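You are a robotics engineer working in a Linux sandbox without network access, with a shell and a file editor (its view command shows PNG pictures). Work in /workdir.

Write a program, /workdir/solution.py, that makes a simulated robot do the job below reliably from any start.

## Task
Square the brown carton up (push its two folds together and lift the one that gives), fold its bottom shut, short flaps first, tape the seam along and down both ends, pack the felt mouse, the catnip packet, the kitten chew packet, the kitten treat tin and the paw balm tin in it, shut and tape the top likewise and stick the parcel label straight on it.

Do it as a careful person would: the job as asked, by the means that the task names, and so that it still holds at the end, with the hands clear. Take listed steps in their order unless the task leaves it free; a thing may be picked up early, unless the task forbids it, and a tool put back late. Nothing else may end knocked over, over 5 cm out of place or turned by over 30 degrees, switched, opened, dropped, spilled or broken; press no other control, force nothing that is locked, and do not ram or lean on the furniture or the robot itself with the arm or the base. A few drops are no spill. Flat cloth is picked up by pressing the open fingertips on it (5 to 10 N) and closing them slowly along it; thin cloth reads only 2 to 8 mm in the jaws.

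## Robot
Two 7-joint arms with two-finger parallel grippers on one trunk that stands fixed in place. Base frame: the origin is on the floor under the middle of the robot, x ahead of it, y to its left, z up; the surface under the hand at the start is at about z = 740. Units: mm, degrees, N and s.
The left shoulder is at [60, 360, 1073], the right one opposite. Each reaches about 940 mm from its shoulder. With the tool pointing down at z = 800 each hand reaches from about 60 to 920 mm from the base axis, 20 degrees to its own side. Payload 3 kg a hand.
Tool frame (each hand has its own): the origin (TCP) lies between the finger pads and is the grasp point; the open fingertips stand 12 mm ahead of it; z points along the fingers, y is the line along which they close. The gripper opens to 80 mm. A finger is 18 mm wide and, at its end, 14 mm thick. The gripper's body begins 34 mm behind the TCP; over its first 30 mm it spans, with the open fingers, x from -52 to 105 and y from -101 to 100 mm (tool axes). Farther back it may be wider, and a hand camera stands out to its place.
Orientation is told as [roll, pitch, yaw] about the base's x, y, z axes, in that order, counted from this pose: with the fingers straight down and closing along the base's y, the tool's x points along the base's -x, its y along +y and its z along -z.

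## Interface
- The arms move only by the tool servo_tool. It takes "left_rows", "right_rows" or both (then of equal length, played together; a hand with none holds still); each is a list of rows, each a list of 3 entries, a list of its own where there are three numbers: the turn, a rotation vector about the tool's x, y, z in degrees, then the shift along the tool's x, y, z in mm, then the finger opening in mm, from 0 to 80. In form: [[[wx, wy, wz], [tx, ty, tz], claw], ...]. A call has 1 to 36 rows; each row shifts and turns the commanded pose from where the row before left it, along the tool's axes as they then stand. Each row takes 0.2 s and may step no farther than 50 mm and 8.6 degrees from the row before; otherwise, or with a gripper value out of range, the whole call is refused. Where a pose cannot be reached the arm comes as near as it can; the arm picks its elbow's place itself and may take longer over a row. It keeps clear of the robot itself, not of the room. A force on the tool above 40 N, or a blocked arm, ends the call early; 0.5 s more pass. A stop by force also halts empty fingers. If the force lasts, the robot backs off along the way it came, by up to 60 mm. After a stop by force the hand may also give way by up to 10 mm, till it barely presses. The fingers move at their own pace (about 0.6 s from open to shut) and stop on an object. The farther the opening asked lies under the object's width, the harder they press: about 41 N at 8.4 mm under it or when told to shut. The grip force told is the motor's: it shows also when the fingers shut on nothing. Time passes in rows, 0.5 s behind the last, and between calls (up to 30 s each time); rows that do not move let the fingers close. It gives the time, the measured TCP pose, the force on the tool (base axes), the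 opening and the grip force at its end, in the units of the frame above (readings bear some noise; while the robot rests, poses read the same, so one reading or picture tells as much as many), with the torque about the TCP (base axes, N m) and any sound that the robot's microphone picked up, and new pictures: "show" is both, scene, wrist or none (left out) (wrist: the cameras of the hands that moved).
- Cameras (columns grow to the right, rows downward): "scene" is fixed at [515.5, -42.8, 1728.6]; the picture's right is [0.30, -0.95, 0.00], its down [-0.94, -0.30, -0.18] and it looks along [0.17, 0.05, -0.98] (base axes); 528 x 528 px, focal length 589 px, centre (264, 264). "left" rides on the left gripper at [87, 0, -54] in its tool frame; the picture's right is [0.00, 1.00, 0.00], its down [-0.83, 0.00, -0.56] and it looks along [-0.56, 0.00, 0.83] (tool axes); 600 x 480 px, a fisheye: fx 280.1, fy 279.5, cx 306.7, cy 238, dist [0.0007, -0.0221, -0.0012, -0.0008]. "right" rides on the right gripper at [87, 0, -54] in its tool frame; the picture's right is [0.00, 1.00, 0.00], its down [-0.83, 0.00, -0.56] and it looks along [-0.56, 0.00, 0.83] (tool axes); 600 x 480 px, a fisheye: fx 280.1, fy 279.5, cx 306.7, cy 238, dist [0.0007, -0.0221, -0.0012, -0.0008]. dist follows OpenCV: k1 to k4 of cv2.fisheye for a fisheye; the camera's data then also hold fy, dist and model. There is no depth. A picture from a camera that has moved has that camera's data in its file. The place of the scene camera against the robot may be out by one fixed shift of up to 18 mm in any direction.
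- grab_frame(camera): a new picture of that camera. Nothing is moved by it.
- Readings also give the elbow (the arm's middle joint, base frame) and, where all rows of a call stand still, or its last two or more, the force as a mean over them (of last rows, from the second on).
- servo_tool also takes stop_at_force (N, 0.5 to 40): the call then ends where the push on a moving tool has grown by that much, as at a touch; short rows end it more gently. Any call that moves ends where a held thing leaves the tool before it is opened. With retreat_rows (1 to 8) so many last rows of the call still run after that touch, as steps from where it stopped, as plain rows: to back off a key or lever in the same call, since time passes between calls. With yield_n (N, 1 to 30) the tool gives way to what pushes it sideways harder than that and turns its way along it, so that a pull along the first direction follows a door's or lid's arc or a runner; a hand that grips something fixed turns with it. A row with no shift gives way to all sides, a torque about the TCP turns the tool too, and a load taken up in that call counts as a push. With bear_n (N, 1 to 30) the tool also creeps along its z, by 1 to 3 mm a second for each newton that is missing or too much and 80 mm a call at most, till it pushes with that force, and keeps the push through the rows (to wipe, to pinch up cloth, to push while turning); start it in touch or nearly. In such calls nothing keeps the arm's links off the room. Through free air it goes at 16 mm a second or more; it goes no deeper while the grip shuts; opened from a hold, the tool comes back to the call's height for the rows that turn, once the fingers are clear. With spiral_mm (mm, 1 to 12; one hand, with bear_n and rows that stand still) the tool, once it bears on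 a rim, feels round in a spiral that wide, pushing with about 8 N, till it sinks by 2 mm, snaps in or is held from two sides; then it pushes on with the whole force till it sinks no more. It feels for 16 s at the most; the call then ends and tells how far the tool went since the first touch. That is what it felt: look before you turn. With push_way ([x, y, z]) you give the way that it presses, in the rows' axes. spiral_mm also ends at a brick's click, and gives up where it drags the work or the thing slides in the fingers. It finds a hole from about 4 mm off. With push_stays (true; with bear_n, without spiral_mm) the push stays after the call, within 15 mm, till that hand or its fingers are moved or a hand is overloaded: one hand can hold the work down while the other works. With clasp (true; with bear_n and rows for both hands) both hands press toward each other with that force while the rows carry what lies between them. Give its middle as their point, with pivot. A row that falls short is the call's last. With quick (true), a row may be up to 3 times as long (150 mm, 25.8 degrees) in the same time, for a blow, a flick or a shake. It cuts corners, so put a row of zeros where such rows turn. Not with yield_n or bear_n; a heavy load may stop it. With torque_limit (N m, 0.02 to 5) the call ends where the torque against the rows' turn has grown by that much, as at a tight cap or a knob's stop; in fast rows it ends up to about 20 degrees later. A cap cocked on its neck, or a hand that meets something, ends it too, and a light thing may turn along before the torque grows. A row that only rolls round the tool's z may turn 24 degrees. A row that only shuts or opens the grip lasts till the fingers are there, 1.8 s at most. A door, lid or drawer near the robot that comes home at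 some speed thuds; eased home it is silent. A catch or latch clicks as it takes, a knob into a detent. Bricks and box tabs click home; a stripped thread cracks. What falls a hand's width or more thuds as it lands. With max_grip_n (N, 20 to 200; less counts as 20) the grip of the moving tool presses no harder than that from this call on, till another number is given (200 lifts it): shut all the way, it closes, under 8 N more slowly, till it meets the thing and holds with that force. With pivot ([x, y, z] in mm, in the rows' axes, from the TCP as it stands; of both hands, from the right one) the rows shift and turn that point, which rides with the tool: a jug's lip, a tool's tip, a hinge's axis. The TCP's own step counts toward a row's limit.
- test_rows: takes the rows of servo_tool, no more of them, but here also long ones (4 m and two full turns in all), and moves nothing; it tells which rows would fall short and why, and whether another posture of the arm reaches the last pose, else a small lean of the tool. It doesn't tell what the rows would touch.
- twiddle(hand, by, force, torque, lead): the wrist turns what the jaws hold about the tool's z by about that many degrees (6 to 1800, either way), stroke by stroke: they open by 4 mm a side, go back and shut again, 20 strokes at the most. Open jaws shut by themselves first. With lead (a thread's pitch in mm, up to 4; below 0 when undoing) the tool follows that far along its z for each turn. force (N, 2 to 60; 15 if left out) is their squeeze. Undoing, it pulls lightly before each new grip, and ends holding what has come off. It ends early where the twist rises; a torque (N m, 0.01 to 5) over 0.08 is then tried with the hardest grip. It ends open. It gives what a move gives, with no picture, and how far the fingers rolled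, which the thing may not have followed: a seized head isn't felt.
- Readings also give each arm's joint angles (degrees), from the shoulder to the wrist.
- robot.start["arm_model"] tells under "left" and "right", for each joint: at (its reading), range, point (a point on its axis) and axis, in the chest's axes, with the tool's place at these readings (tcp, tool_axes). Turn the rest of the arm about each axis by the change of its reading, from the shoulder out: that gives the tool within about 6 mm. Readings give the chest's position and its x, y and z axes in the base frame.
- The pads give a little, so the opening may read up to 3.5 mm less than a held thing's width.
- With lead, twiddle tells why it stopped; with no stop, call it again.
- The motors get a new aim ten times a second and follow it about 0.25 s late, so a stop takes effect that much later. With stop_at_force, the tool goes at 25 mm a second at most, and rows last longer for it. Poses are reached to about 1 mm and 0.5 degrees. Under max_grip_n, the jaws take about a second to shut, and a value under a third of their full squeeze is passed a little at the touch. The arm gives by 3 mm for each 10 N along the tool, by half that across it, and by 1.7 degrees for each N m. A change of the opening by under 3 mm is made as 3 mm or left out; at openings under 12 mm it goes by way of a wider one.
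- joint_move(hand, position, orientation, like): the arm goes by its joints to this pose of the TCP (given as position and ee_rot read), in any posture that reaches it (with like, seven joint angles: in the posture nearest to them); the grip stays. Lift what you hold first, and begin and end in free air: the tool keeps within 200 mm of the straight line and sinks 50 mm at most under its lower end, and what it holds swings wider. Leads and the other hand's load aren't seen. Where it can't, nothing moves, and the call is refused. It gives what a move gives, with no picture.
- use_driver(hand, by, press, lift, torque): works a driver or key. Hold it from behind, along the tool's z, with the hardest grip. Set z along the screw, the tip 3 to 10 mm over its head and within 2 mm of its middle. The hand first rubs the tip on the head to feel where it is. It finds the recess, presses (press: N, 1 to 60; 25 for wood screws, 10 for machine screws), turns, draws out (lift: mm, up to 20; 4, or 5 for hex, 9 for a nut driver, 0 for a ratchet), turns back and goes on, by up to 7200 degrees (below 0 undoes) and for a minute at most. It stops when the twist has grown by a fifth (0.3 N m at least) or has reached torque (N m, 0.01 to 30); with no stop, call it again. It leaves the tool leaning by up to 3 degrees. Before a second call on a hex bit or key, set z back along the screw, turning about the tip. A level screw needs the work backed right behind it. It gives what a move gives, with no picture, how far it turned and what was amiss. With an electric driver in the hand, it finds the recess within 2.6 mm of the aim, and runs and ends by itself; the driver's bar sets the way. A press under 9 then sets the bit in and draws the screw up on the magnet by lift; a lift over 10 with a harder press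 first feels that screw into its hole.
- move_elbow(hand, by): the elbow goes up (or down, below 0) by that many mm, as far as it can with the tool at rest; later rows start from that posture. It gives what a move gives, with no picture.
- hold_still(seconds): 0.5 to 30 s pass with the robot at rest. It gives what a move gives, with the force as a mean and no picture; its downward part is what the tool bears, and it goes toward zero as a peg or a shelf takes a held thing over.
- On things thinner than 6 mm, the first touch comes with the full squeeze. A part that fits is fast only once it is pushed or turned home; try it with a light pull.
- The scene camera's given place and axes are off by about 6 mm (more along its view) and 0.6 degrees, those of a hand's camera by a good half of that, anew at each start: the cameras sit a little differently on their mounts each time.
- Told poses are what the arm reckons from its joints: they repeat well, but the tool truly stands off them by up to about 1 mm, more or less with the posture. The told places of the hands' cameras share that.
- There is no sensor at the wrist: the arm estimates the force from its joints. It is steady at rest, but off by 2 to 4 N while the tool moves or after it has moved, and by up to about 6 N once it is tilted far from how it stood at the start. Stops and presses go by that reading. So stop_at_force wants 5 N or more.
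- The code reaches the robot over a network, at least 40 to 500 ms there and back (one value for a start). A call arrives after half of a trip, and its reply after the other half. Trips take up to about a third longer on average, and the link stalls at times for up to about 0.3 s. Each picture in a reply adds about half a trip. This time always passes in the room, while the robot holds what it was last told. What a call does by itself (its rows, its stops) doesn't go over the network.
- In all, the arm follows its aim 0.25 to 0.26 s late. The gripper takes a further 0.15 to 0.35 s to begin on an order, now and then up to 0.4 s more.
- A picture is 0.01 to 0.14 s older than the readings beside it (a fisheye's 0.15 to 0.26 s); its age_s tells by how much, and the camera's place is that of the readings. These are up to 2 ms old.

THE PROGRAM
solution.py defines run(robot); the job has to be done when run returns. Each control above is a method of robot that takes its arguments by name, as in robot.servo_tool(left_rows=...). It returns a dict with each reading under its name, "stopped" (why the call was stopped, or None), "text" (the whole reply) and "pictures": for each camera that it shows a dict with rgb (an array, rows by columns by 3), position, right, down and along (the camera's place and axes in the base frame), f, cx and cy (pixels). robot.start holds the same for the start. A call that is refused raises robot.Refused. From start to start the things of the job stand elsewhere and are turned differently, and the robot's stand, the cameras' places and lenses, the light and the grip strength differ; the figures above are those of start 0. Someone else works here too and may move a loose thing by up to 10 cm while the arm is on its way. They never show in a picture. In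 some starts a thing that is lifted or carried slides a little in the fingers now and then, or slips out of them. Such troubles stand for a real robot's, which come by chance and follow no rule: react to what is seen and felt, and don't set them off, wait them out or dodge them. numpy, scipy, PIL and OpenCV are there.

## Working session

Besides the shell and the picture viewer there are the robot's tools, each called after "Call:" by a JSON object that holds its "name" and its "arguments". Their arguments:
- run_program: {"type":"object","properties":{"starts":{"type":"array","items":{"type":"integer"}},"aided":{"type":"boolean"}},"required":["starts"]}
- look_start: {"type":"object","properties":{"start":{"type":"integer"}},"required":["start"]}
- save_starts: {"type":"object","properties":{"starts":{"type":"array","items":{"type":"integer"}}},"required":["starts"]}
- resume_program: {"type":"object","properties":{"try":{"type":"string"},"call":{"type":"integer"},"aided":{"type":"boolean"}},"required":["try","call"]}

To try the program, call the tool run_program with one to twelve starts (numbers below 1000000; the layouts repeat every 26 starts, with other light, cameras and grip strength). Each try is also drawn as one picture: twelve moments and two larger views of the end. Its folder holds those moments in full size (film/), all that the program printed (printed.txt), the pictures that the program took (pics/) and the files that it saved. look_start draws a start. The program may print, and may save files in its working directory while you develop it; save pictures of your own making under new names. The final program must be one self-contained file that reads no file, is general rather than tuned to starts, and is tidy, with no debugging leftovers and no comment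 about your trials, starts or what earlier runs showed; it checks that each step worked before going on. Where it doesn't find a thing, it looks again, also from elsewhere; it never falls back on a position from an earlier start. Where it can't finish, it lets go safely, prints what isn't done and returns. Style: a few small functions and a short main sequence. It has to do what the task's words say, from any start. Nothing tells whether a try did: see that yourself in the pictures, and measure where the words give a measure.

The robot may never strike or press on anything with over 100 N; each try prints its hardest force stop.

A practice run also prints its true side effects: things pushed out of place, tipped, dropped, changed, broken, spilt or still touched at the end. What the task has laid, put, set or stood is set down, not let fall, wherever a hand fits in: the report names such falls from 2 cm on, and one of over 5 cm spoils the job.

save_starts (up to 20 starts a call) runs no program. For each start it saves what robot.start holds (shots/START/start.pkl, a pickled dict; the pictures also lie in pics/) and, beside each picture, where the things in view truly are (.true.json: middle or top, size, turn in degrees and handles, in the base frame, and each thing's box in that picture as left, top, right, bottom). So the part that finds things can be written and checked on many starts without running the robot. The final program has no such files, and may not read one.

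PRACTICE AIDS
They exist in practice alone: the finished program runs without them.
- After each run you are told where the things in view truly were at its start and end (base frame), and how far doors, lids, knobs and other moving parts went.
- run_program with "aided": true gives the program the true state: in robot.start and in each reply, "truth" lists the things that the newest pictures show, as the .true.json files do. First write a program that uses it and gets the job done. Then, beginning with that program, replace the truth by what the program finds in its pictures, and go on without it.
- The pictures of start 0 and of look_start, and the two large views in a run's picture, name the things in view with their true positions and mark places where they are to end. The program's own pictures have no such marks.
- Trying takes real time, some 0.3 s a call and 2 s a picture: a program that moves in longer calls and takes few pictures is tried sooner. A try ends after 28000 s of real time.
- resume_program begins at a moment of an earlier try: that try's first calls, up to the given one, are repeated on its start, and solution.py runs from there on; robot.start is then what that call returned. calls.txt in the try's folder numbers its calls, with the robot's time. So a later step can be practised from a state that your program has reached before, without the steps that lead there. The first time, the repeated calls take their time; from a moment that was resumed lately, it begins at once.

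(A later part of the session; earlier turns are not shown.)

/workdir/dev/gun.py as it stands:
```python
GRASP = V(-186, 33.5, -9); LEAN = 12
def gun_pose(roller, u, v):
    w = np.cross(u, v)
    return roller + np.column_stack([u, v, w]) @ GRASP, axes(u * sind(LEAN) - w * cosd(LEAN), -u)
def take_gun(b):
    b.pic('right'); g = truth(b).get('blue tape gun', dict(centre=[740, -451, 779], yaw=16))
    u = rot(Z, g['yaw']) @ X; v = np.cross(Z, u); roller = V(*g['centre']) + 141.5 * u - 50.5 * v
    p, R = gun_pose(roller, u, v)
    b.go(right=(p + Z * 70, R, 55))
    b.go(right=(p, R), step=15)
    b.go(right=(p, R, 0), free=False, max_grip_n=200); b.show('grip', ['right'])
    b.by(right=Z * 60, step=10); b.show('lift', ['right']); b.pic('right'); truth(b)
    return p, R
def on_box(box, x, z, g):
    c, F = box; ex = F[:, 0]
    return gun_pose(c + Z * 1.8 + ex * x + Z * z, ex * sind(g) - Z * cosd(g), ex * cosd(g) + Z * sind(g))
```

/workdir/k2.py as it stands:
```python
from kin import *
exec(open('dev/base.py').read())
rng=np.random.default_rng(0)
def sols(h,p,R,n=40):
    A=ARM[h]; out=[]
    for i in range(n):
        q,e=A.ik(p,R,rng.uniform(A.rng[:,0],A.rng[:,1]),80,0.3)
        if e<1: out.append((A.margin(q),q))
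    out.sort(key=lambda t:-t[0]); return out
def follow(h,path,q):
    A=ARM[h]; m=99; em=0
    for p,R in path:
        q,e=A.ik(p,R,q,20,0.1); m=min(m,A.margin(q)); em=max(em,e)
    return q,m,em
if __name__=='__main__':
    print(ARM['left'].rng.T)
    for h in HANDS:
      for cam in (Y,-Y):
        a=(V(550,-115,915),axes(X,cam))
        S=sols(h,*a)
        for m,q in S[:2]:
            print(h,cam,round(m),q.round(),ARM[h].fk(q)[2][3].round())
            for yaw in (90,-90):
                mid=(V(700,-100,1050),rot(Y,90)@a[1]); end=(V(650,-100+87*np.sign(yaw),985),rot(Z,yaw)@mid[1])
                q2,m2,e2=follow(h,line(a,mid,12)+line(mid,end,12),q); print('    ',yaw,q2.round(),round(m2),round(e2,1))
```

Call:
{"name": "run_program", "arguments": {"starts": [104,31,32,42], "aided": true}}

```text
start 104: the program ran to its end; ended at 331 s after 76 calls; force stops 0; side effects: none; picture: runs/076_start104/film.png
truly, at the start (base frame, mm): brown carton middle [666.0, -18.0, 742.0], turned -90.0 degrees; felt mouse middle [661.0, 173.0, 762.0], turned 0.0 degrees; brown carton inside top [627.0, -18.0, 828.0], turned -90.0 degrees; catnip packet middle [836.0, 313.0, 766.0], turned -88.0 degrees; kitten chew packet middle [752.0, 315.0, 767.0], turned -93.0 degrees; kitten treat tin middle [836.0, 193.0, 771.0], turned -90.0 degrees; paw balm tin middle [756.0, 215.0, 764.0], turned -90.0 degrees; parcel label middle [583.0, 297.0, 825.0], turned -90.0 degrees; label feeder middle [609.0, 297.0, 787.0], turned -90.0 degrees; goods board middle [700.0, 255.0, 745.0], turned -90.0 degrees; brown carton back bottom flap middle [576.0, -188.0, 752.0], turned to 0.0 degrees (shut 90.0, open 0.0); brown carton front bottom flap middle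 [577.0, -18.0, 742.0], turned to 0.0 degrees (shut 90.0, open 0.0); brown carton left bottom flap middle [581.0, 7.0, 749.0], turned to 0.0 degrees (shut 90.0, open 0.0); brown carton back wall middle [665.0, -188.0, 752.0], turned to 178.0 degrees (shut 90.0, open 0.0); brown carton left wall middle [666.0, 7.0, 749.0], turned to 2.0 degrees (shut 90.0, open 0.0); tea towel middle [450.0, 702.0, 882.0], its own corners [[283.0, 815.0, 880.0], [285.0, 811.0, 882.0], [292.0, 812.0, 883.0], [296.0, 812.0, 886.0]], 27% lying open
truly, at the end (base frame, mm): brown carton middle [666.0, -18.0, 742.0], turned -90.0 degrees; felt mouse middle [661.0, 173.0, 762.0], turned 0.0 degrees; brown carton inside top [627.0, -18.0, 828.0], turned -90.0 degrees; catnip packet middle [836.0, 313.0, 766.0], turned -88.0 degrees; kitten chew packet middle [752.0, 315.0, 767.0], turned -93.0 degrees; kitten treat tin middle [836.0, 193.0, 771.0], turned -90.0 degrees; paw balm tin middle [756.0, 215.0, 764.0], turned -90.0 degrees; parcel label middle [583.0, 297.0, 825.0], turned -90.0 degrees; label feeder middle [609.0, 297.0, 787.0], turned -90.0 degrees; blue tape gun middle [740.0, -451.0, 779.0], turned 16.0 degrees; tape gun board middle [745.0, -449.0, 745.0], turned -76.0 degrees; goods board middle [700.0, 255.0, 745.0], turned -90.0 degrees; brown carton back bottom flap middle [576.0, -188.0, 752.0], turned to 0.0 degrees (shut 90.0, open 0.0); brown carton back wall middle [665.0, -188.0, 752.0], turned to 178.0 degrees (shut 90.0, open 0.0); brown carton back top flap middle [754.0, -189.0, 752.0], turned to 0.0 degrees (shut 90.0, open 0.0)
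truly, parts that move: brown carton back bottom flap turns from 90 (shut) to 0 (open) degrees: 0 at the start, 0 to 0 on the way, 0 at the end; brown carton front bottom flap turns from 90 (shut) to 0 (open) degrees: 0 at the start, 0 to 0 on the way, 0 at the end; brown carton left bottom flap turns from 90 (shut) to 0 (open) degrees: 0 at the start, 0 to 0 on the way, 0 at the end; brown carton back wall turns from 90 (shut) to 0 (open) degrees: 178 at the start, 178 to 178 on the way, 178 at the end; brown carton left wall turns from 90 (shut) to 0 (open) degrees: 2 at the start, 2 to 2 on the way, 2 at the end; brown carton back top flap turns from 90 (shut) to 0 (open) degrees: 0 at the start, 0 to 0 on the way, 0 at the end; brown carton right wall turns from 90 (shut) to 0 (open) degrees: 2 at the start, 2 to 2 on the way, 2 at the end; brown carton right top flap turns from 90 (shut) to 0 (open) degrees: -0 at the start, -0 to -0 on the way, -0 at the end
FAILED #17 t=77 the hand met nothing where it should have | touch:170 < draw_aside:532 < reach_folds:556 < square_up:600
FAILED #34 t=156 the hand met nothing where it should have | touch:170 < draw_aside:532 < reach_folds:556 < square_up:600
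FAILED #51 t=237 the hand met nothing where it should have | touch:170 < draw_aside:532 < reach_folds:556 < square_up:600
FAILED #68 t=318 the hand met nothing where it should have | touch:170 < draw_aside:532 < reach_folds:556 < square_up:600
Not done: square the carton up, stand it bottom up, shut and tape its bottom, lay it over, stand it upright, pack the felt mouse, pack the catnip packet, pack the kitten chew packet, pack the kitten treat tin, pack the paw balm tin, shut and tape its top, stick the label on.

start 31: the program ran to its end; ended at 326 s after 174 calls; force stops 0; side effects: gift gun is still touched; picture: runs/076_start31/film.png
truly, at the start (base frame, mm): brown carton middle [714.0, -48.0, 742.0], turned -81.0 degrees; felt mouse middle [717.0, 127.0, 762.0], turned 0.0 degrees; brown carton inside top [675.0, -54.0, 828.0], turned -81.0 degrees; catnip packet middle [892.0, 266.0, 766.0], turned -88.0 degrees; kitten chew packet middle [808.0, 268.0, 767.0], turned -93.0 degrees; kitten treat tin middle [892.0, 146.0, 771.0], turned -90.0 degrees; paw balm tin middle [812.0, 168.0, 764.0], turned -90.0 degrees; parcel label middle [639.0, 251.0, 825.0], turned -90.0 degrees; label feeder middle [665.0, 251.0, 787.0], turned -90.0 degrees; brown carton back bottom flap middle [652.0, -229.0, 752.0], turned to 0.0 degrees (shut 90.0, open 0.0); brown carton right bottom flap middle [660.0, -253.0, 745.0], turned to -0.0 degrees (shut 90.0, open 0.0); goods board middle [756.0, 208.0, 745.0], turned -90.0 degrees; brown carton back wall middle [740.0, -216.0, 752.0], turned to 178.0 degrees (shut 90.0, open 0.0); brown carton right wall middle [744.0, -241.0, 745.0], turned to 2.0 degrees (shut 90.0, open 0.0); brown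 carton back top flap middle [828.0, -202.0, 752.0], turned to 0.0 degrees (shut 90.0, open 0.0); brown carton front bottom flap middle [626.0, -61.0, 742.0], turned to 0.0 degrees (shut 90.0, open 0.0)
truly, at the end (base frame, mm): brown carton middle [557.0, -195.0, 871.0], turned -17.0 degrees; felt mouse middle [717.0, 127.0, 762.0], turned 0.0 degrees; brown carton inside top [582.0, -111.0, 911.0], turned -17.0 degrees; catnip packet middle [892.0, 266.0, 766.0], turned -88.0 degrees; kitten chew packet middle [808.0, 268.0, 767.0], turned -93.0 degrees; kitten treat tin middle [892.0, 146.0, 771.0], turned -90.0 degrees; paw balm tin middle [812.0, 168.0, 764.0], turned -90.0 degrees; parcel label middle [639.0, 251.0, 825.0], turned -90.0 degrees; blue tape gun middle [857.0, -188.0, 1020.0], turned 165.0 degrees; brown carton right wall middle [691.0, -144.0, 871.0], turned to 88.0 degrees (shut 90.0, open 0.0); brown carton right bottom flap middle [650.0, -131.0, 914.0], turned to 88.8 degrees (shut 90.0, open 0.0); carton leaflet middle [1060.0, -147.0, 873.0], turned -88.0 degrees; brown carton back bottom flap middle [602.0, -63.0, 943.0], turned to 52.8 degrees (shut 90.0, open 0.0); brown carton front bottom flap middle [567.0, -161.0, 943.0], turned to 52.9 degrees (shut 90.0, open 0.0); label feeder middle [665.0, 251.0, 787.0], turned -90.0 degrees; brown carton back wall middle [612.0, -30.0, 871.0], turned to 92.0 degrees (shut 90.0, open 0.0)
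truly, parts that move: brown carton back bottom flap turns from 90 (shut) to 0 (open) degrees: 0 at the start, -34.9 to 90.3 on the way, 52.8 at the end; brown carton right bottom flap turns from 90 (shut) to 0 (open) degrees: -0 at the start, -0 to 91.2 on the way, 88.8 at the end; brown carton back wall turns from 90 (shut) to 0 (open) degrees: 178 at the start, 55.2 to 178 on the way, 92 at the end; brown carton right wall turns from 90 (shut) to 0 (open) degrees: 2 at the start, 2 to 124.8 on the way, 88 at the end; brown carton back top flap turns from 90 (shut) to 0 (open) degrees: 0 at the start, 0 to 5.4 on the way, 0.5 at the end; brown carton front bottom flap turns from 90 (shut) to 0 (open) degrees: 0 at the start, -1.5 to 90.3 on the way, 52.9 at the end; brown carton left wall turns from 90 (shut) to 0 (open) degrees: 2 at the start, 2 to 124.8 on the way, 88 at the end; brown carton left top flap turns from 90 (shut) to 0 (open) degrees: 0 at the start, 0 to 0 on the way, -0 at the end
FAILED #93 t=201 a pose was out of reach | move:147 < go:152 < tape_seam:887 < shut_and_tape:931
FAILED #105 t=218 a pose was out of reach | move:147 < go:152 < travel:162 < fold_short_flap:722 < shut_flaps:780 < shut_and_tape:928
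FAILED #118 t=235 a pose was out of reach | move:147 < go:152 < travel:162 < fold_short_flap:722 < shut_flaps:780 < shut_and_tape:928
FAILED #163 t=317 a pose was out of reach | move:147 < go:152 < tape_seam:887 < shut_and_tape:931
Not done: shut and tape its bottom, lay it over, stand it upright, pack the felt mouse, pack the catnip packet, pack the kitten chew packet, pack the kitten treat tin, pack the paw balm tin, shut and tape its top, stick the label on.

start 32: the program ran to its end; ended at 1044 s after 471 calls; force stops 0; side effects: none; picture: runs/076_start32/film.png
truly, at the start (base frame, mm): brown carton middle [720.0, 2.0, 742.0], turned -105.0 degrees; felt mouse middle [661.0, 173.0, 762.0], turned 0.0 degrees; brown carton inside top [681.0, 12.0, 828.0], turned -105.0 degrees; catnip packet middle [836.0, 313.0, 766.0], turned -88.0 degrees; kitten chew packet middle [752.0, 315.0, 767.0], turned -93.0 degrees; kitten treat tin middle [836.0, 193.0, 771.0], turned -90.0 degrees; paw balm tin middle [756.0, 215.0, 764.0], turned -90.0 degrees; parcel label middle [583.0, 297.0, 825.0], turned -90.0 degrees; label feeder middle [609.0, 297.0, 787.0], turned -90.0 degrees; brown carton back bottom flap middle [589.0, -139.0, 752.0], turned to 0.0 degrees (shut 90.0, open 0.0); brown carton right bottom flap middle [587.0, -164.0, 745.0], turned to -0.0 degrees (shut 90.0, open 0.0); brown carton back wall middle [675.0, -162.0, 752.0], turned to 178.0 degrees (shut 90.0, open 0.0); brown carton back top flap middle [761.0, -185.0, 752.0], turned to 0.0 degrees (shut 90.0, open 0.0); brown carton front bottom flap middle [634.0, 25.0, 742.0], turned to 0.0 degrees (shut 90.0, open 0.0); brown carton left bottom flap middle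 [644.0, 48.0, 749.0], turned to 0.0 degrees (shut 90.0, open 0.0); blue tape gun middle [653.0, -383.0, 779.0], turned 3.0 degrees
truly, at the end (base frame, mm): brown carton middle [558.0, -197.0, 787.0], turned 162.0 degrees; parcel label middle [569.0, -153.0, 835.0], turned -108.0 degrees; label feeder middle [609.0, 297.0, 787.0], turned -90.0 degrees; blue tape gun middle [651.0, -384.0, 779.0], turned 4.0 degrees; brown carton front top flap middle [572.0, -156.0, 833.0], turned to 90.2 degrees (shut 90.0, open 0.0); tape gun board middle [657.0, -382.0, 745.0], turned -89.0 degrees; brown carton left top flap middle [647.0, -136.0, 829.0], turned to 89.9 degrees (shut 90.0, open 0.0); goods board middle [700.0, 255.0, 745.0], turned -90.0 degrees; brown carton left wall middle [689.0, -148.0, 787.0], turned to 87.7 degrees (shut 90.0, open 0.0); brown carton right top flap middle [518.0, -91.0, 829.0], turned to 89.9 degrees (shut 90.0, open 0.0); brown carton back top flap middle [593.0, -71.0, 833.0], turned to 90.2 degrees (shut 90.0, open 0.0)
truly, parts that move: brown carton back bottom flap turns from 90 (shut) to 0 (open) degrees: 0 at the start, -34.7 to 90.3 on the way, 90 at the end; brown carton right bottom flap turns from 90 (shut) to 0 (open) degrees: -0 at the start, -0 to 91.3 on the way, 89.7 at the end; brown carton back wall turns from 90 (shut) to 0 (open) degrees: 178 at the start, 55.4 to 178 on the way, 92.3 at the end; brown carton back top flap turns from 90 (shut) to 0 (open) degrees: 0 at the start, -34.6 to 90.3 on the way, 90.2 at the end; brown carton front bottom flap turns from 90 (shut) to 0 (open) degrees: 0 at the start, -1.5 to 90.3 on the way, 90 at the end; brown carton left bottom flap turns from 90 (shut) to 0 (open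) degrees: 0 at the start, 0 to 91.2 on the way, 89.7 at the end; brown carton right top flap turns from 90 (shut) to 0 (open) degrees: -0 at the start, -1.4 to 91 on the way, 89.9 at the end; brown carton right wall turns from 90 (shut) to 0 (open) degrees: 2 at the start, 2 to 124.6 on the way, 87.7 at the end
FAILED #424 t=930 stopped in row 5 (left hand): the held thing left the tool; the commanded pose is now the  | move:147 < take_label:1139 < label_box:1184
peek labelled [ 582.  -113.6  -18.    -2. ] (array([ -0.2, -41.5,   0.7]), np.float64(0.0), 0) l F[-4.1 -0.3 -3.2] w13.8 r F[ 0.2 -0.8 -0.4] w44.0
The parcel is done.

start 42: the program ran to its end; ended at 704 s after 261 calls; force stops 0; side effects: none; picture: runs/076_start42/film.png
truly, at the start (base frame, mm): brown carton middle [721.0, -45.0, 742.0], turned -85.0 degrees; felt mouse middle [711.0, 123.0, 762.0], turned 0.0 degrees; brown carton inside top [681.0, -49.0, 828.0], turned -85.0 degrees; catnip packet middle [886.0, 263.0, 766.0], turned -88.0 degrees; kitten chew packet middle [802.0, 265.0, 767.0], turned -93.0 degrees; kitten treat tin middle [886.0, 143.0, 771.0], turned -90.0 degrees; paw balm tin middle [806.0, 165.0, 764.0], turned -90.0 degrees; parcel label middle [633.0, 247.0, 825.0], turned -90.0 degrees; label feeder middle [659.0, 247.0, 787.0], turned -90.0 degrees; brown carton back bottom flap middle [648.0, -222.0, 752.0], turned to 0.0 degrees (shut 90.0, open 0.0); brown carton right bottom flap middle [654.0, -247.0, 745.0], turned to -0.0 degrees (shut 90.0, open 0.0); brown carton front bottom flap middle [632.0, -53.0, 742.0], turned to 0.0 degrees (shut 90.0, open 0.0); brown carton left bottom flap middle [634.0, -28.0, 749.0], turned to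 0.0 degrees (shut 90.0, open 0.0); brown carton back wall middle [736.0, -214.0, 752.0], turned to 178.0 degrees (shut 90.0, open 0.0); brown carton right wall middle [739.0, -239.0, 745.0], turned to 2.0 degrees (shut 90.0, open 0.0); brown carton left wall middle [718.0, -20.0, 749.0], turned to 2.0 degrees (shut 90.0, open 0.0)
truly, at the end (base frame, mm): brown carton middle [562.0, -180.0, 871.0], turned -14.0 degrees; felt mouse middle [711.0, 123.0, 762.0], turned 0.0 degrees; brown carton inside top [582.0, -96.0, 911.0], turned -14.0 degrees; catnip packet middle [886.0, 263.0, 766.0], turned -88.0 degrees; kitten chew packet middle [802.0, 265.0, 767.0], turned -93.0 degrees; kitten treat tin middle [886.0, 143.0, 771.0], turned -90.0 degrees; paw balm tin middle [806.0, 165.0, 764.0], turned -90.0 degrees; parcel label middle [634.0, 248.0, 825.0], turned -89.0 degrees; brown carton front bottom flap middle [570.0, -147.0, 943.0], turned to 52.8 degrees (shut 90.0, open 0.0); brown carton right bottom flap middle [652.0, -112.0, 914.0], turned to 88.7 degrees (shut 90.0, open 0.0); label feeder middle [660.0, 249.0, 787.0], turned -89.0 degrees; blue tape gun middle [722.0, -434.0, 779.0], turned -6.0 degrees; brown carton left bottom flap middle [518.0, -81.0, 914.0], turned to 88.7 degrees (shut 90.0, open 0.0); tea towel middle [500.0, 652.0, 882.0], its own corners [[333.0, 765.0, 880.0], [335.0, 761.0, 882.0], [342.0, 762.0, 883.0], [346.0, 762.0, 886.0]], 27% lying open; brown carton back bottom flap middle [600.0, -46.0, 943.0], turned to 52.7 degrees (shut 90.0, open 0.0); brown carton front top flap middle [562.0, -180.0, 783.0], turned to 0.4 degrees (shut 90.0, open 0.0)
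truly, parts that move: brown carton back bottom flap turns from 90 (shut) to 0 (open) degrees: 0 at the start, -38.1 to 90.3 on the way, 52.7 at the end; brown carton right bottom flap turns from 90 (shut) to 0 (open) degrees: -0 at the start, -0 to 91.8 on the way, 88.7 at the end; brown carton front bottom flap turns from 90 (shut) to 0 (open) degrees: 0 at the start, -3 to 90.3 on the way, 52.8 at the end; brown carton left bottom flap turns from 90 (shut) to 0 (open) degrees: 0 at the start, 0 to 91.7 on the way, 88.7 at the end; brown carton back wall turns from 90 (shut) to 0 (open) degrees: 178 at the start, 55.3 to 178 on the way, 91.7 at the end; brown carton right wall turns from 90 (shut) to 0 (open) degrees: 2 at the start, 2 to 124.7 on the way, 88.3 at the end; brown carton left wall turns from 90 (shut) to 0 (open) degrees: 2 at the start, 2 to 124.7 on the way, 88.3 at the end; brown carton back top flap turns from 90 (shut) to 0 (open) degrees: 0 at the start, 0 to 5.1 on the way, 1.7 at the end
FAILED #23 t=82 the fingers do not get down beside the carton's fold | seat_fingers:574 < bend_creases:581 < square_up:600
FAILED #46 t=172 the fingers do not get down beside the carton's fold | seat_fingers:574 < bend_creases:581 < square_up:600
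FAILED #69 t=261 the fingers do not get down beside the carton's fold | seat_fingers:574 < bend_creases:581 < square_up:600
FAILED #175 t=528 a pose was out of reach | move:147 < go:152 < tape_seam:887 < shut_and_tape:931
FAILED #187 t=552 a pose was out of reach | move:147 < go:152 < travel:162 < fold_short_flap:722 < shut_flaps:780 < shut_and_tape:928
FAILED #232 t=649 a pose was out of reach | move:147 < go:152 < tape_seam:887 < shut_and_tape:931
FAILED #244 t=673 a pose was out of reach | move:147 < go:152 < travel:162 < fold_short_flap:722 < shut_flaps:780 < shut_and_tape:928
Not done: shut and tape its bottom, lay it over, stand it upright, pack the felt mouse, pack the catnip packet, pack the kitten chew packet, pack the kitten treat tin, pack the paw balm tin, shut and tape its top, stick the label on.
```

```bash
cd /workdir; for s in 104 42; do head -14 runs/076_start$s/log.txt | cut -c1-190; echo; done; grep -A3 -B1 "NOTE.*reach" runs/076_start31/log.txt | grep -E "NOTE|^end" | cut -c1-260 | head -6;  grep -E "NOTE.*reach|^end" runs/076_start42/log.txt | cut -c1-260 | sed -n 4,5p; grep -h "^up" runs/076_start*/log.txt | cut -c1-200
```

```text
  cal {'left': array([-1.1, -0.2,  1.5]), 'right': array([-5.9, -1. ,  7.7])}
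SEE 1 #7 t=6 label [582.4 296.8  -0.3] q0.45 err [-0.6 -0.2]
SEE 2 #8 t=6 tape gun [ 889.1 -459.    16.9] q0.31 err [-1.  -0.8]
   tube search 2 (array([666.1, -18. ,  -0.6,  88. ]), np.float64(0.19149185813694664))
SEE 3 #11 t=13 lying carton [666.1 -18.   -0.6  88. ] q0.19 err [ 0.1  0.  -0.6]
   room 52 77 20
   tube search 2 (array([664. , -17.9,   0.1,  87.5]), np.float64(0.1284842428362186))
   tube search 10 (array([664. , -17.9,   0.1,  87.5]), np.float64(0.1284842428362186))
   tube search 22 (array([664. , -17.9,   0.1,  87.5]), np.float64(0.1284842428362186))
   tube search 38 (array([664. , -17.9,   0.1,  87.5]), np.float64(0.1284842428362186))
   tube search 55 (array([664. , -17.9,   0.1,  87.5]), np.float64(0.1284842428362186))
   tube search 72 (array([633.8,  99.4,  43.8,  11.1]), np.float64(0.17429165678143405))
SEE 4 #14 t=34 lying carton [633.8  99.4  43.8  11.1] q0.17 err [-32.2 117.4  43.8]
   room -61 333 -93

  cal {'left': array([-8. ,  0.6,  3.8]), 'right': array([ 3.8, -0.6, -6.5])}
SEE 1 #7 t=6 label [631.5 248.5   0.1] q0.41 err [-1.5  1.5]
SEE 2 #8 t=6 tape gun [ 855.8 -499.3   -5.8] q0.32 err [-2.9  0.1]
   tube search 2 (array([724.3, -45.5,   5.1,  88.3]), np.float64(0.18598453941522866))
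SEE 3 #11 t=13 lying carton [724.3 -45.5   5.1  88.3] q0.19 err [ 3.3 -0.5  0.1]
   room 29 25 2
   tube search 2 (array([718. , -44.7,   5.4,  88. ]), np.float64(0.13566728511945128))
   tube search 10 (array([718. , -44.7,   5.4,  88. ]), np.float64(0.13566728511945128))
   tube search 22 (array([718. , -44.7,   5.4,  88. ]), np.float64(0.13566728511945128))
   tube search 38 (array([718. , -44.7,   5.4,  88. ]), np.float64(0.13566728511945128))
   tube search 55 (array([718. , -44.7,   5.4,  88. ]), np.float64(0.13566728511945128))
   tube search 72 (array([718. , -44.7,   5.4,  88. ]), np.float64(0.13566728511945128))
SEE 4 #14 t=35 lying carton [718.  -44.7   5.4  88. ] q0.14 err [-3.   0.3  0.4]
   room 28 25 1

   #93 NOTE right hand out of reach, approached as far as the arm can: row 22 (row 22: joint 7 at its end (1 is at the shoulder); short by 6.0 mm and 1.0 degrees)
end #93 t=201 l[505.7 -85.3 930.9] F[ 0.8 -1.7  7.6] w50 q[ 42  23   3 109  -2  48  29] r[ 879.8 -181.7 1037. ] F[ 2.2 -0.9 -1.8] w22 q[ -4  65   9  43  76  79 118]
   #100 NOTE right hand out of reach, approached as far as the arm can: row 3 (row 3: joint 7 at its end (1 is at the shoulder); short by 10.0 mm and 0.0 degrees)
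   #101 NOTE right hand out of reach, approached as far as the arm can: row 2 (row 2: joint 7 at its end (1 is at the shoulder); short by 3.0 mm and 0.0 degrees)
   #105 NOTE right hand out of reach, approached as far as the arm can: row 2 (row 2: joint 7 at its end (1 is at the shoulder); short by 4.0 mm and 6.0 degrees)
end #105 t=218 l[ 615.6  192.8 1094.8] F[-0.9  0.1 -0.5] w0 q[ 16   5   1 109   0  66 -90] r[ 869.2 -180.5 1066.3] F[ 0.5 -3.1 -1.2] w22 q[  4  52  -7  62  91  76 118]
   #175 NOTE right hand out of reach, approached as far as the arm can: row 22 (row 22: joint 7 at its end (1 is at the shoulder); short by 19.0 mm and 4.0 degrees)
end #175 t=528 l[508.  -74.6 931.2] F[-1.  -2.2  8.9] w50 q[ 42  22   2 110  -1  48  31] r[ 877.2 -151.5 1048.9] F[ 0.1 -1.1 -3.8] w22 q[  0  68   4  37  79  81 118]
up #38 t=89 l[ 649.8  -39.9 1006.2] F[ 0.7 -1.3 -1.4] w3 q[ 30  32   5  82  -3  65 -54] r[ 640.1 -339.4 1060.6] F[-1.2  0.5 -1. ] w80 q[-17   6  20 112  -3  62   4]
up #38 t=129 l[ 649.9  -40.7 1005. ] F[-1.1  3.3 -2.1] w3 q[ 32  32   3  82  -2  65 -55] r[ 639.9 -339.7 1060. ] F[0.  0.  0.2] w80 q[-16   6  19 112  -2  61   3]
up #172 t=416 l[649.4 -41.4 920.7] F[-1.7  1.8  0.3] w3 q[  22   39   16   86  -12   57 -140] r[ 680.3 -400.4 1099.8] F[ 0.5 -1.   1.4] w50 q[-1 12 -3 99  1 69 -4]
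up #109 t=378 l[ 649.   -40.5 1004.3] F[ 0.9  0.4 -2.1] w3 q[ 30  32   6  82  -3  65 -54] r[ 639.7 -339.6 1060.1] F[1.2 1.2 2.3] w80 q[-15   6  17 113  -2  61   3]
```

```bash
cd /workdir && for r in 074_start31 074_start41 071_start30 071_start28 071_start104 076_start32; do echo $r; grep -B6 -A3 "roller \[ *13[0-9.]* *-38" runs/$r/log.txt | grep -E "carton|roller" | awk '/carton/{c=$0} /roller/{if(c){print substr(c,1,60)}; c=""; print $(NF-1),$NF}' | tr '\n' ' '; echo; grep "roller \[-1[23][0-9.]* *-[34]" runs/$r/log.txt | awk '{print $(NF-1),$NF}' | tr '\n' ' '; echo; done; grep "SEE.* carton" runs/076_start31/log.txt | sed -n 5,14p | cut -c1-130;  grep "SEE.* carton" runs/076_start42/log.txt | sed -n 11,20p | cut -c1-130; cat kin.py | head -40; cat k6.py | head -40
```

```text
074_start31
SEE 13 #81 t=173 carton [ 582.  -122.1  -18.9    2.4   90.1  62 110] 62 110] 63 109] 64 109] 65 108] 
[170 -8] [170 -10] [170 -11] 
074_start41
SEE 12 #78 t=174 carton [ 579.3 -116.5  -16.9    1.9   89.7  58 111] 58 111] 59 111] 60 111] 62 110] SEE 39 #324 t=642 carton [ 579.9 -126.   -20.6   -2.7   89.7 61 103] 61 103] 62 103] 63 102] 64 102] 
[171 -7] [171 -8] [171 -9] [168 -43] [168 -44] [167 -45] 
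071_start30


071_start28

[170 -8] [170 -10] [169 -39] [168 -42] 
071_start104


076_start32
SEE 14 #84 t=237 carton [ 579.9 -120.   -17.6    2.9   83.5  60 110] 60 110] 61 110] 62 109] 63 108] SEE 48 #351 t=785 carton [ 583.2 -113.3  -17.7   -2.    89.1 52 106] 52 106] 54 106] 55 105] 56 104] 
[168 -40] [167 -42] [167 -43] 
SEE 7 #43 t=96 carton [ 581.6 -115.7  -12.7   13.5    0.9   -0.8    1.1   -0. ] q0.17 err [-2.9  0.6 -0.7 -1.2] bb0 bt0 fb0 lb0 rb
SEE 8 #52 t=115 carton [ 583.6 -114.6  -12.9   14.1    0.    -1.2   -0.6  -28.8] q0.21 err [-0.4  1.9 -0.9 -0.9] bb-29 fb0 lb0 lt0
SEE 9 #57 t=130 carton [ 585.5 -115.9  -17.     2.7   54.7    0.3   -0.4  -31.1] q0.17 err [ 1.6 -1.7  0.   0.1] bb-29 fb-1 lb56 r
SEE 10 #63 t=146 carton [ 585.6 -117.5  -17.7    2.4   55.1   55.5   -2.9  -29.7] q0.26 err [ 1.6  0.7 -0.7 -0.1] bb-29 bt0 fb-1 l
SEE 11 #70 t=162 carton [ 583.1 -117.7  -16.8    2.8   89.4   82.6   33.6  -29.4] q0.26 err [-1.4  0.4  0.2  0.6] bb-29 fb34 ft1 l
SEE 12 #72 t=167 carton [ 583.6 -114.7  -16.6    2.4   90.    89.6   87.6  -29.6] q0.28 err [-1.3  0.1  0.4  0.6] bb-29 fb90 ft0 l
SEE 13 #79 t=180 carton [ 584.  -115.7  -15.4    2.9   84.6   88.8   87.2   88.9] q0.22 err [-0.6  0.6  0.6  1.1] bb90 fb90 lb89 l
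SEE 14 #82 t=182 carton [ 584.7 -109.2  -15.5    2.9   89.2   89.8   87.6   89. ] q0.23 err [-0.3  1.3  0.5  0.7] bb90 fb90 lb89 l
SEE 18 #103 t=213 carton [ 585.9 -111.1  -16.9    2.1   86.9   87.9   52.    52.8] q0.27 err [0.5 0.6 0.1 0.6] bb52 fb52 ft0 lb88 
SEE 20 #116 t=230 carton [ 585.  -110.2  -16.8    2.1   88.1   88.    51.8   54.7] q0.28 err [-0.5  1.5  0.2  0.7] bb52 bt1 fb52 f
SEE 16 #114 t=386 carton [ 589.1 -118.1  -12.4   15.9   -2.3   -3.9    0.9   -0.5] q0.13 err [ 2.1 -0.6 -0.4  2.4] bb0 bt0 fb0 lb0
SEE 17 #119 t=394 carton [ 575.8 -111.2  -11.9   12.7    1.1   -3.7    0.2    2.2] q0.15 err [-2.8  3.2 -0.9 -1.5] bb0 bt0 fb0 lb0
SEE 18 #124 t=402 carton [ 585.9 -119.2  -11.8   16.5   -2.5   -3.7    0.5   -0.9] q0.13 err [ 2.4 -0.9 -0.8  2.3] bb0 bt0 fb0 lb0
SEE 19 #134 t=426 carton [ 584.8 -104.    -9.9   13.3   -1.4   -1.2   -2.   -28.7] q0.16 err [ 1.8 -0.2  0.1  0.6] bb-29 bt0 fb-1 
SEE 20 #139 t=443 carton [ 583.4 -103.3  -14.2    2.    55.1   -0.2   -0.7  -30.8] q0.21 err [-0.1 -0.5 -0.2 -0.4] bb-29 fb-1 lb55
SEE 21 #145 t=461 carton [ 584.9 -105.3  -14.8    2.5   54.4   56.5   -1.5  -30. ] q0.25 err [ 1.9  0.6 -0.8 -0.3] bb-29 bt0 fb-1 
SEE 22 #152 t=479 carton [ 581.5 -103.4  -14.2    2.8   89.4   82.8   33.4  -28.6] q0.24 err [-1.6  2.2 -0.2  0.7] bb-29 fb34 ft1 
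SEE 23 #154 t=485 carton [582.7 -98.6 -13.5   2.4  89.8  89.6  87.1 -28.1] q0.28 err [-0.9  2.8 -0.5 -0.3] bb-29 fb90 ft0 lb89 rb8
SEE 24 #161 t=499 carton [ 583.3 -102.   -12.5    2.7   89.4   85.8   87.1   88.2] q0.23 err [ 0.3  1.  -0.5 -0.1] bb90 fb90 lb89 
SEE 25 #164 t=503 carton [586.  -95.4 -12.6   2.5  89.8  89.7  87.3  90.5] q0.25 err [-0.5  0.5 -0.6  0.1] bb90 fb90 lb89 lt0 rb89
import numpy as np, pickle
from scipy.spatial.transform import Rotation as Rot
AM=pickle.load(open('/workdir/shots/0/start.pkl','rb'))['arm_model']
CH=np.array([0,0,1073.])
def skew(a): return np.array([[0,-a[2],a[1]],[a[2],0,-a[0]],[-a[1],a[0],0]])
class Arm:
    def __init__(s,h):
        m=AM[h]; s.at=np.array(m['at']); s.rng=np.array(m['range']); s.pt=np.array(m['point'])+CH; s.ax=np.array(m['axis']); s.ax/=np.linalg.norm(s.ax,axis=1)[:,None]
        s.tcp=np.array(m['tcp'])+CH; u,_,vt=np.linalg.svd(np.array(m['tool_axes']).T); s.R=u@vt; s.K=[skew(a) for a in s.ax]; s.K2=[k@k for k in s.K]
    def fk(s,q):
        R=np.eye(3);t=np.zeros(3);P=[];A=[]
        for i,d in enumerate(np.radians(q-s.at)):
            P.append(R@s.pt[i]+t);A.append(R@s.ax[i])
            E=np.eye(3)+np.sin(d)*s.K[i]+(1-np.cos(d))*s.K2[i]
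            t=t+R@(s.pt[i]-E@s.pt[i]);R=R@E
        return R@s.tcp+t,R@s.R,np.array(P),np.array(A)
    def ik(s,p,R,q0,it=60,centre=0.0):
        q=np.array(q0,float); mid=s.rng.mean(1); half=(s.rng[:,1]-s.rng[:,0])/2
        for k in range(it):
            a,B,P,A=s.fk(q); e=np.r_[(p-a)/300,Rot.from_matrix(R@B.T).as_rotvec()]
            if np.linalg.norm(e)<2e-4 and (centre==0 or k>it-10): break
            J=np.vstack([np.cross(A,a-P).T/300,A.T]); Ji=J.T@np.linalg.inv(J@J.T+1e-4*np.eye(6))
            dq=Ji@e
            if centre and k<it-10: dq+=(np.eye(7)-Ji@J)@(-centre*((q-mid)/half)**5)
            dq=np.degrees(dq); dq*=min(1,15/(np.abs(dq).max()+1e-9)); q=np.clip(q+dq,s.rng[:,0],s.rng[:,1])
        a,B,P,A=s.fk(q)
        return q,np.linalg.norm(p-a)+300*Rot.from_matrix(R@B.T).magnitude()
    def margin(s,q): return min((q-s.rng[:,0]).min(),(s.rng[:,1]-q).min())
ARM={h:Arm(h) for h in ('left','right')}
if __name__=='__main__':
    print(ARM['left'].fk(np.array([11.2, 46.9, 11.5, 100.0, -14.8, 34.7, -58.5]))[:2]); print(ARM['right'].fk(np.array([3.2, 38.7, 0.7, 112.5, -1.1, 28.5, -85.3]))[:2])
from k2 import *
exec(open('dev/gun.py').read())
from multiprocessing import Pool
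def best(P):
    S=[s for s in sols('right',*P,14) if abs(s[1][0])<100 and s[1][4]>0]
    return S[0][0] if S else -9
def job(a):
    y,yaw,k=a
    return '%4d %4d %s: '%a+'  '.join('/'.join('%2.0f'%best(on_box((V(x,y,z),rot(Z,yaw)),*k)) for z in (916,836)) for x in (XS if k[0]<0 else XF))
XS=(600,640,680,720,760); XF=(540,570,600,630)
if __name__=='__main__':
    J=[(y,yaw,k) for k in ((-124,-50,52),(132,-45,-45)) for yaw in (-15,-22,-30) for y in (0,-80,-160)]
    with Pool(2) as p:
        for r in p.map(job,J): print(r)
```

```bash
cd /workdir && sed -n 1139p runs/076_start32/solution.py; grep -v "roller\|choice" runs/076_start32/log.txt | cut -c1-150 | awk '/felt mouse \[/{p=1} p' | grep -v "^SEE.*\(packet\|tin\|gun\) \[" | grep -v "    tape" | sed 's/np.float64//g' | awk '!/SEE.* carton \[/ || /q0.1[0-5]/' | head -60
```

```text
    arms.move(6, left=[along(label, x, 0, z) @ pinch for x, z in ((15, 40), (45, 95))])
SEE 21 #188 t=455 felt mouse [680. 174.   0.] q0.19 err [19.  1.]
SEE 22 #190 t=459 felt mouse [680. 173.   0.] q0.00 err [19.  0.]
   grip 16.8 17.0
rest 774.0 #203 t=486 l[ 579.8 -136.8  773.9] F[-2.2  0.2  0.9] w17 q[ 29  55  19  82 -22  47 -53]
swept #208 t=496 l[ 579.5 -137.4  776.9] F[-0.6  1.3  0.4] w80 q[ 29  55  19  81 -21  48 -53]
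   packed felt[ 51.   1. -74.] y-99 t38
   in box felt mouse [array([ 50.8, -12.3])] [(57.69991683959961, 23.7587890625)]
   grip 43.0 13.1
rest 783.7 #231 t=540 l[ 553.  -129.   783.3] F[-0.4  1.9 -0.5] w43 q[ 29  68  24  54 -12  84 -60]
swept #236 t=551 l[ 577.7 -136.   776.5] F[-1.4  1.8 -1.4] w80 q[ 28  55  19  82 -22  47 -52]
   packed felt[ 60.   2. -73.] y-98 t57 catnip[-84. -30. -70.] y-107 t0
   in box catnip packet [array([-81.9, -24.7])] [(91.23155975341797, 41.14365005493164), (11.31370735168457, 11.31370735168457)]
   grip 51.2 17.5
rest 779.0 #261 t=598 l[ 585.2 -147.4  780.8] F[-2.5  0.9  4.6] w51 q[ 25  56  23  82 -17  43 -58]
   packed felt[ 60.   1. -72.] y-97 t57 catnip[-84. -32. -70.] y-105 t0 chew[  5. -37. -70.] y-106 t4
   in box kitten chew packet [array([  4.4, -20.6]), array([ 277.5, -243.8]), array([ -54.7, -309.3]), array([-172.1,   99.8]), array([ -19.8, -374.6]
   grip 49.3 18.5
rest 793.8 #285 t=644 l[576.7 -68.9 793.3] F[0.8 2.  1.1] w49 q[ 47  62 -11  62   7  84 107]
swept #290 t=654 l[599.6 -75.9 777.3] F[-0.9  2.  -1.1] w68 q[ 56  53 -19  85   6  49 113]
   packed felt[ 61.   0. -72.] y-98 t57 catnip[-83. -33. -70.] y-107 t0 chew[  6. -38. -70.] y-107 t4 treat[-81.  39. -64.] y30 t0
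   in box kitten treat tin [array([-86.4,  29.3])] [(32.54894256591797, 16.744831085205078)]
   grip 41.1 18.2
   #313 NOTE the left forearm leant on something, up to 13 N
rest 774.0 #313 t=699 l[607.4 -81.1 774.9] F[-0.6  1.4 -2.6] w41 q[ 54  54 -17  82   4  50 113]
   #314 NOTE the left forearm leant on something, up to 15 N
   #315 NOTE the left forearm leant on something, up to 9 N
   packed felt[ 62.   0. -72.] y-99 t57 catnip[-82. -33. -70.] y-107 t0 chew[  7. -38. -70.] y-108 t4 treat[-81.  38. -64.] y30 t0 balm[  4.  38. -74.
   in box paw balm tin [array([ 2.8, 37.2])] [(32.0, 32.0)]
shut #344 t=776 l[518.6 -90.6 846.8] F[-2.8  6.4  9.5] w51 r[ 672.  -174.8  850. ] F[-0.9 -1.6  6.6] w0
hold #389 t=863 l[ 643.5 -132.7  846.8] F[-2.5  3.7  7.3] w50 r[336.5 -26.4 961.9] F[-1.5  1.7 -5. ] w22
   #400 NOTE heard: snap
SEE 52 #417 t=913 label [582.5 297.4  -0.3] q0.46 err [-0.5  0.4]
pinch #423 t=928 l[534.9 298.2 840.8] F[0.6 2.9 6.8] w8
   #424 NOTE stopped in row 5 (left hand): the held thing left the tool; the commanded pose is now the measured one
FAILED #424 t=930 stopped in row 5 (left hand): the held thing left the tool; the commanded pose is now the  | move:147 < take_label:1139 < label_box:
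end #424 t=930 l[544.3 298.3 862.1] F[-0.7  1.6 -2.7] w0 q[ -87   74   78  150 -134   57   -9] r[ 679.6 -400.1  998.9] F[ 0.8 -0.6 -1.8] w80 q[-17  17
SEE 53 #427 t=930 failed None q0.00 err 
While trying to stick the label on: stopped in row 5 (left hand): the held thing left the tool; the commanded pose is now the measured one.
SEE 54 #436 t=953 label [583.  297.1  -0.1] q0.46 err [-1.   0.1]
pinch #442 t=967 l[535.9 297.3 840.6] F[0.6 1.8 6. ] w7
held -0.3 #455 t=998 l[ 530.4 -140.8  863.5] F[-2.8  1.6 -3.7] w1 q[ -12   70   73  111 -121   64    5] r[ 614.4 -169.1  850.4] F[-0.5 -0.9  3.6] w44 
dabbed #462 t=1025 l[ 572.2  190.2 1013.7] F[-3.9 -0.5 -3.2] w14 q[ -78   65   98  142 -105   51  -27] r[ 524.5 -140.3  853.5] F[-0.3 -0.9 -1.8] w44 q
peek labelled [ 582.  -113.6  -18.    -2. ] (array([ -0.2, -41.5,   0.7]), (0.0), 0) l F[-4.1 -0.3 -3.2] w13.8 r F[ 0.2 -0.8 -0.4] w44.0
SEE 56 #464 t=1028 labelled None q0.00 err 
   label at 0.7385438588646593 -41.307548115626794 0.18490211691982575
The parcel is done.
```

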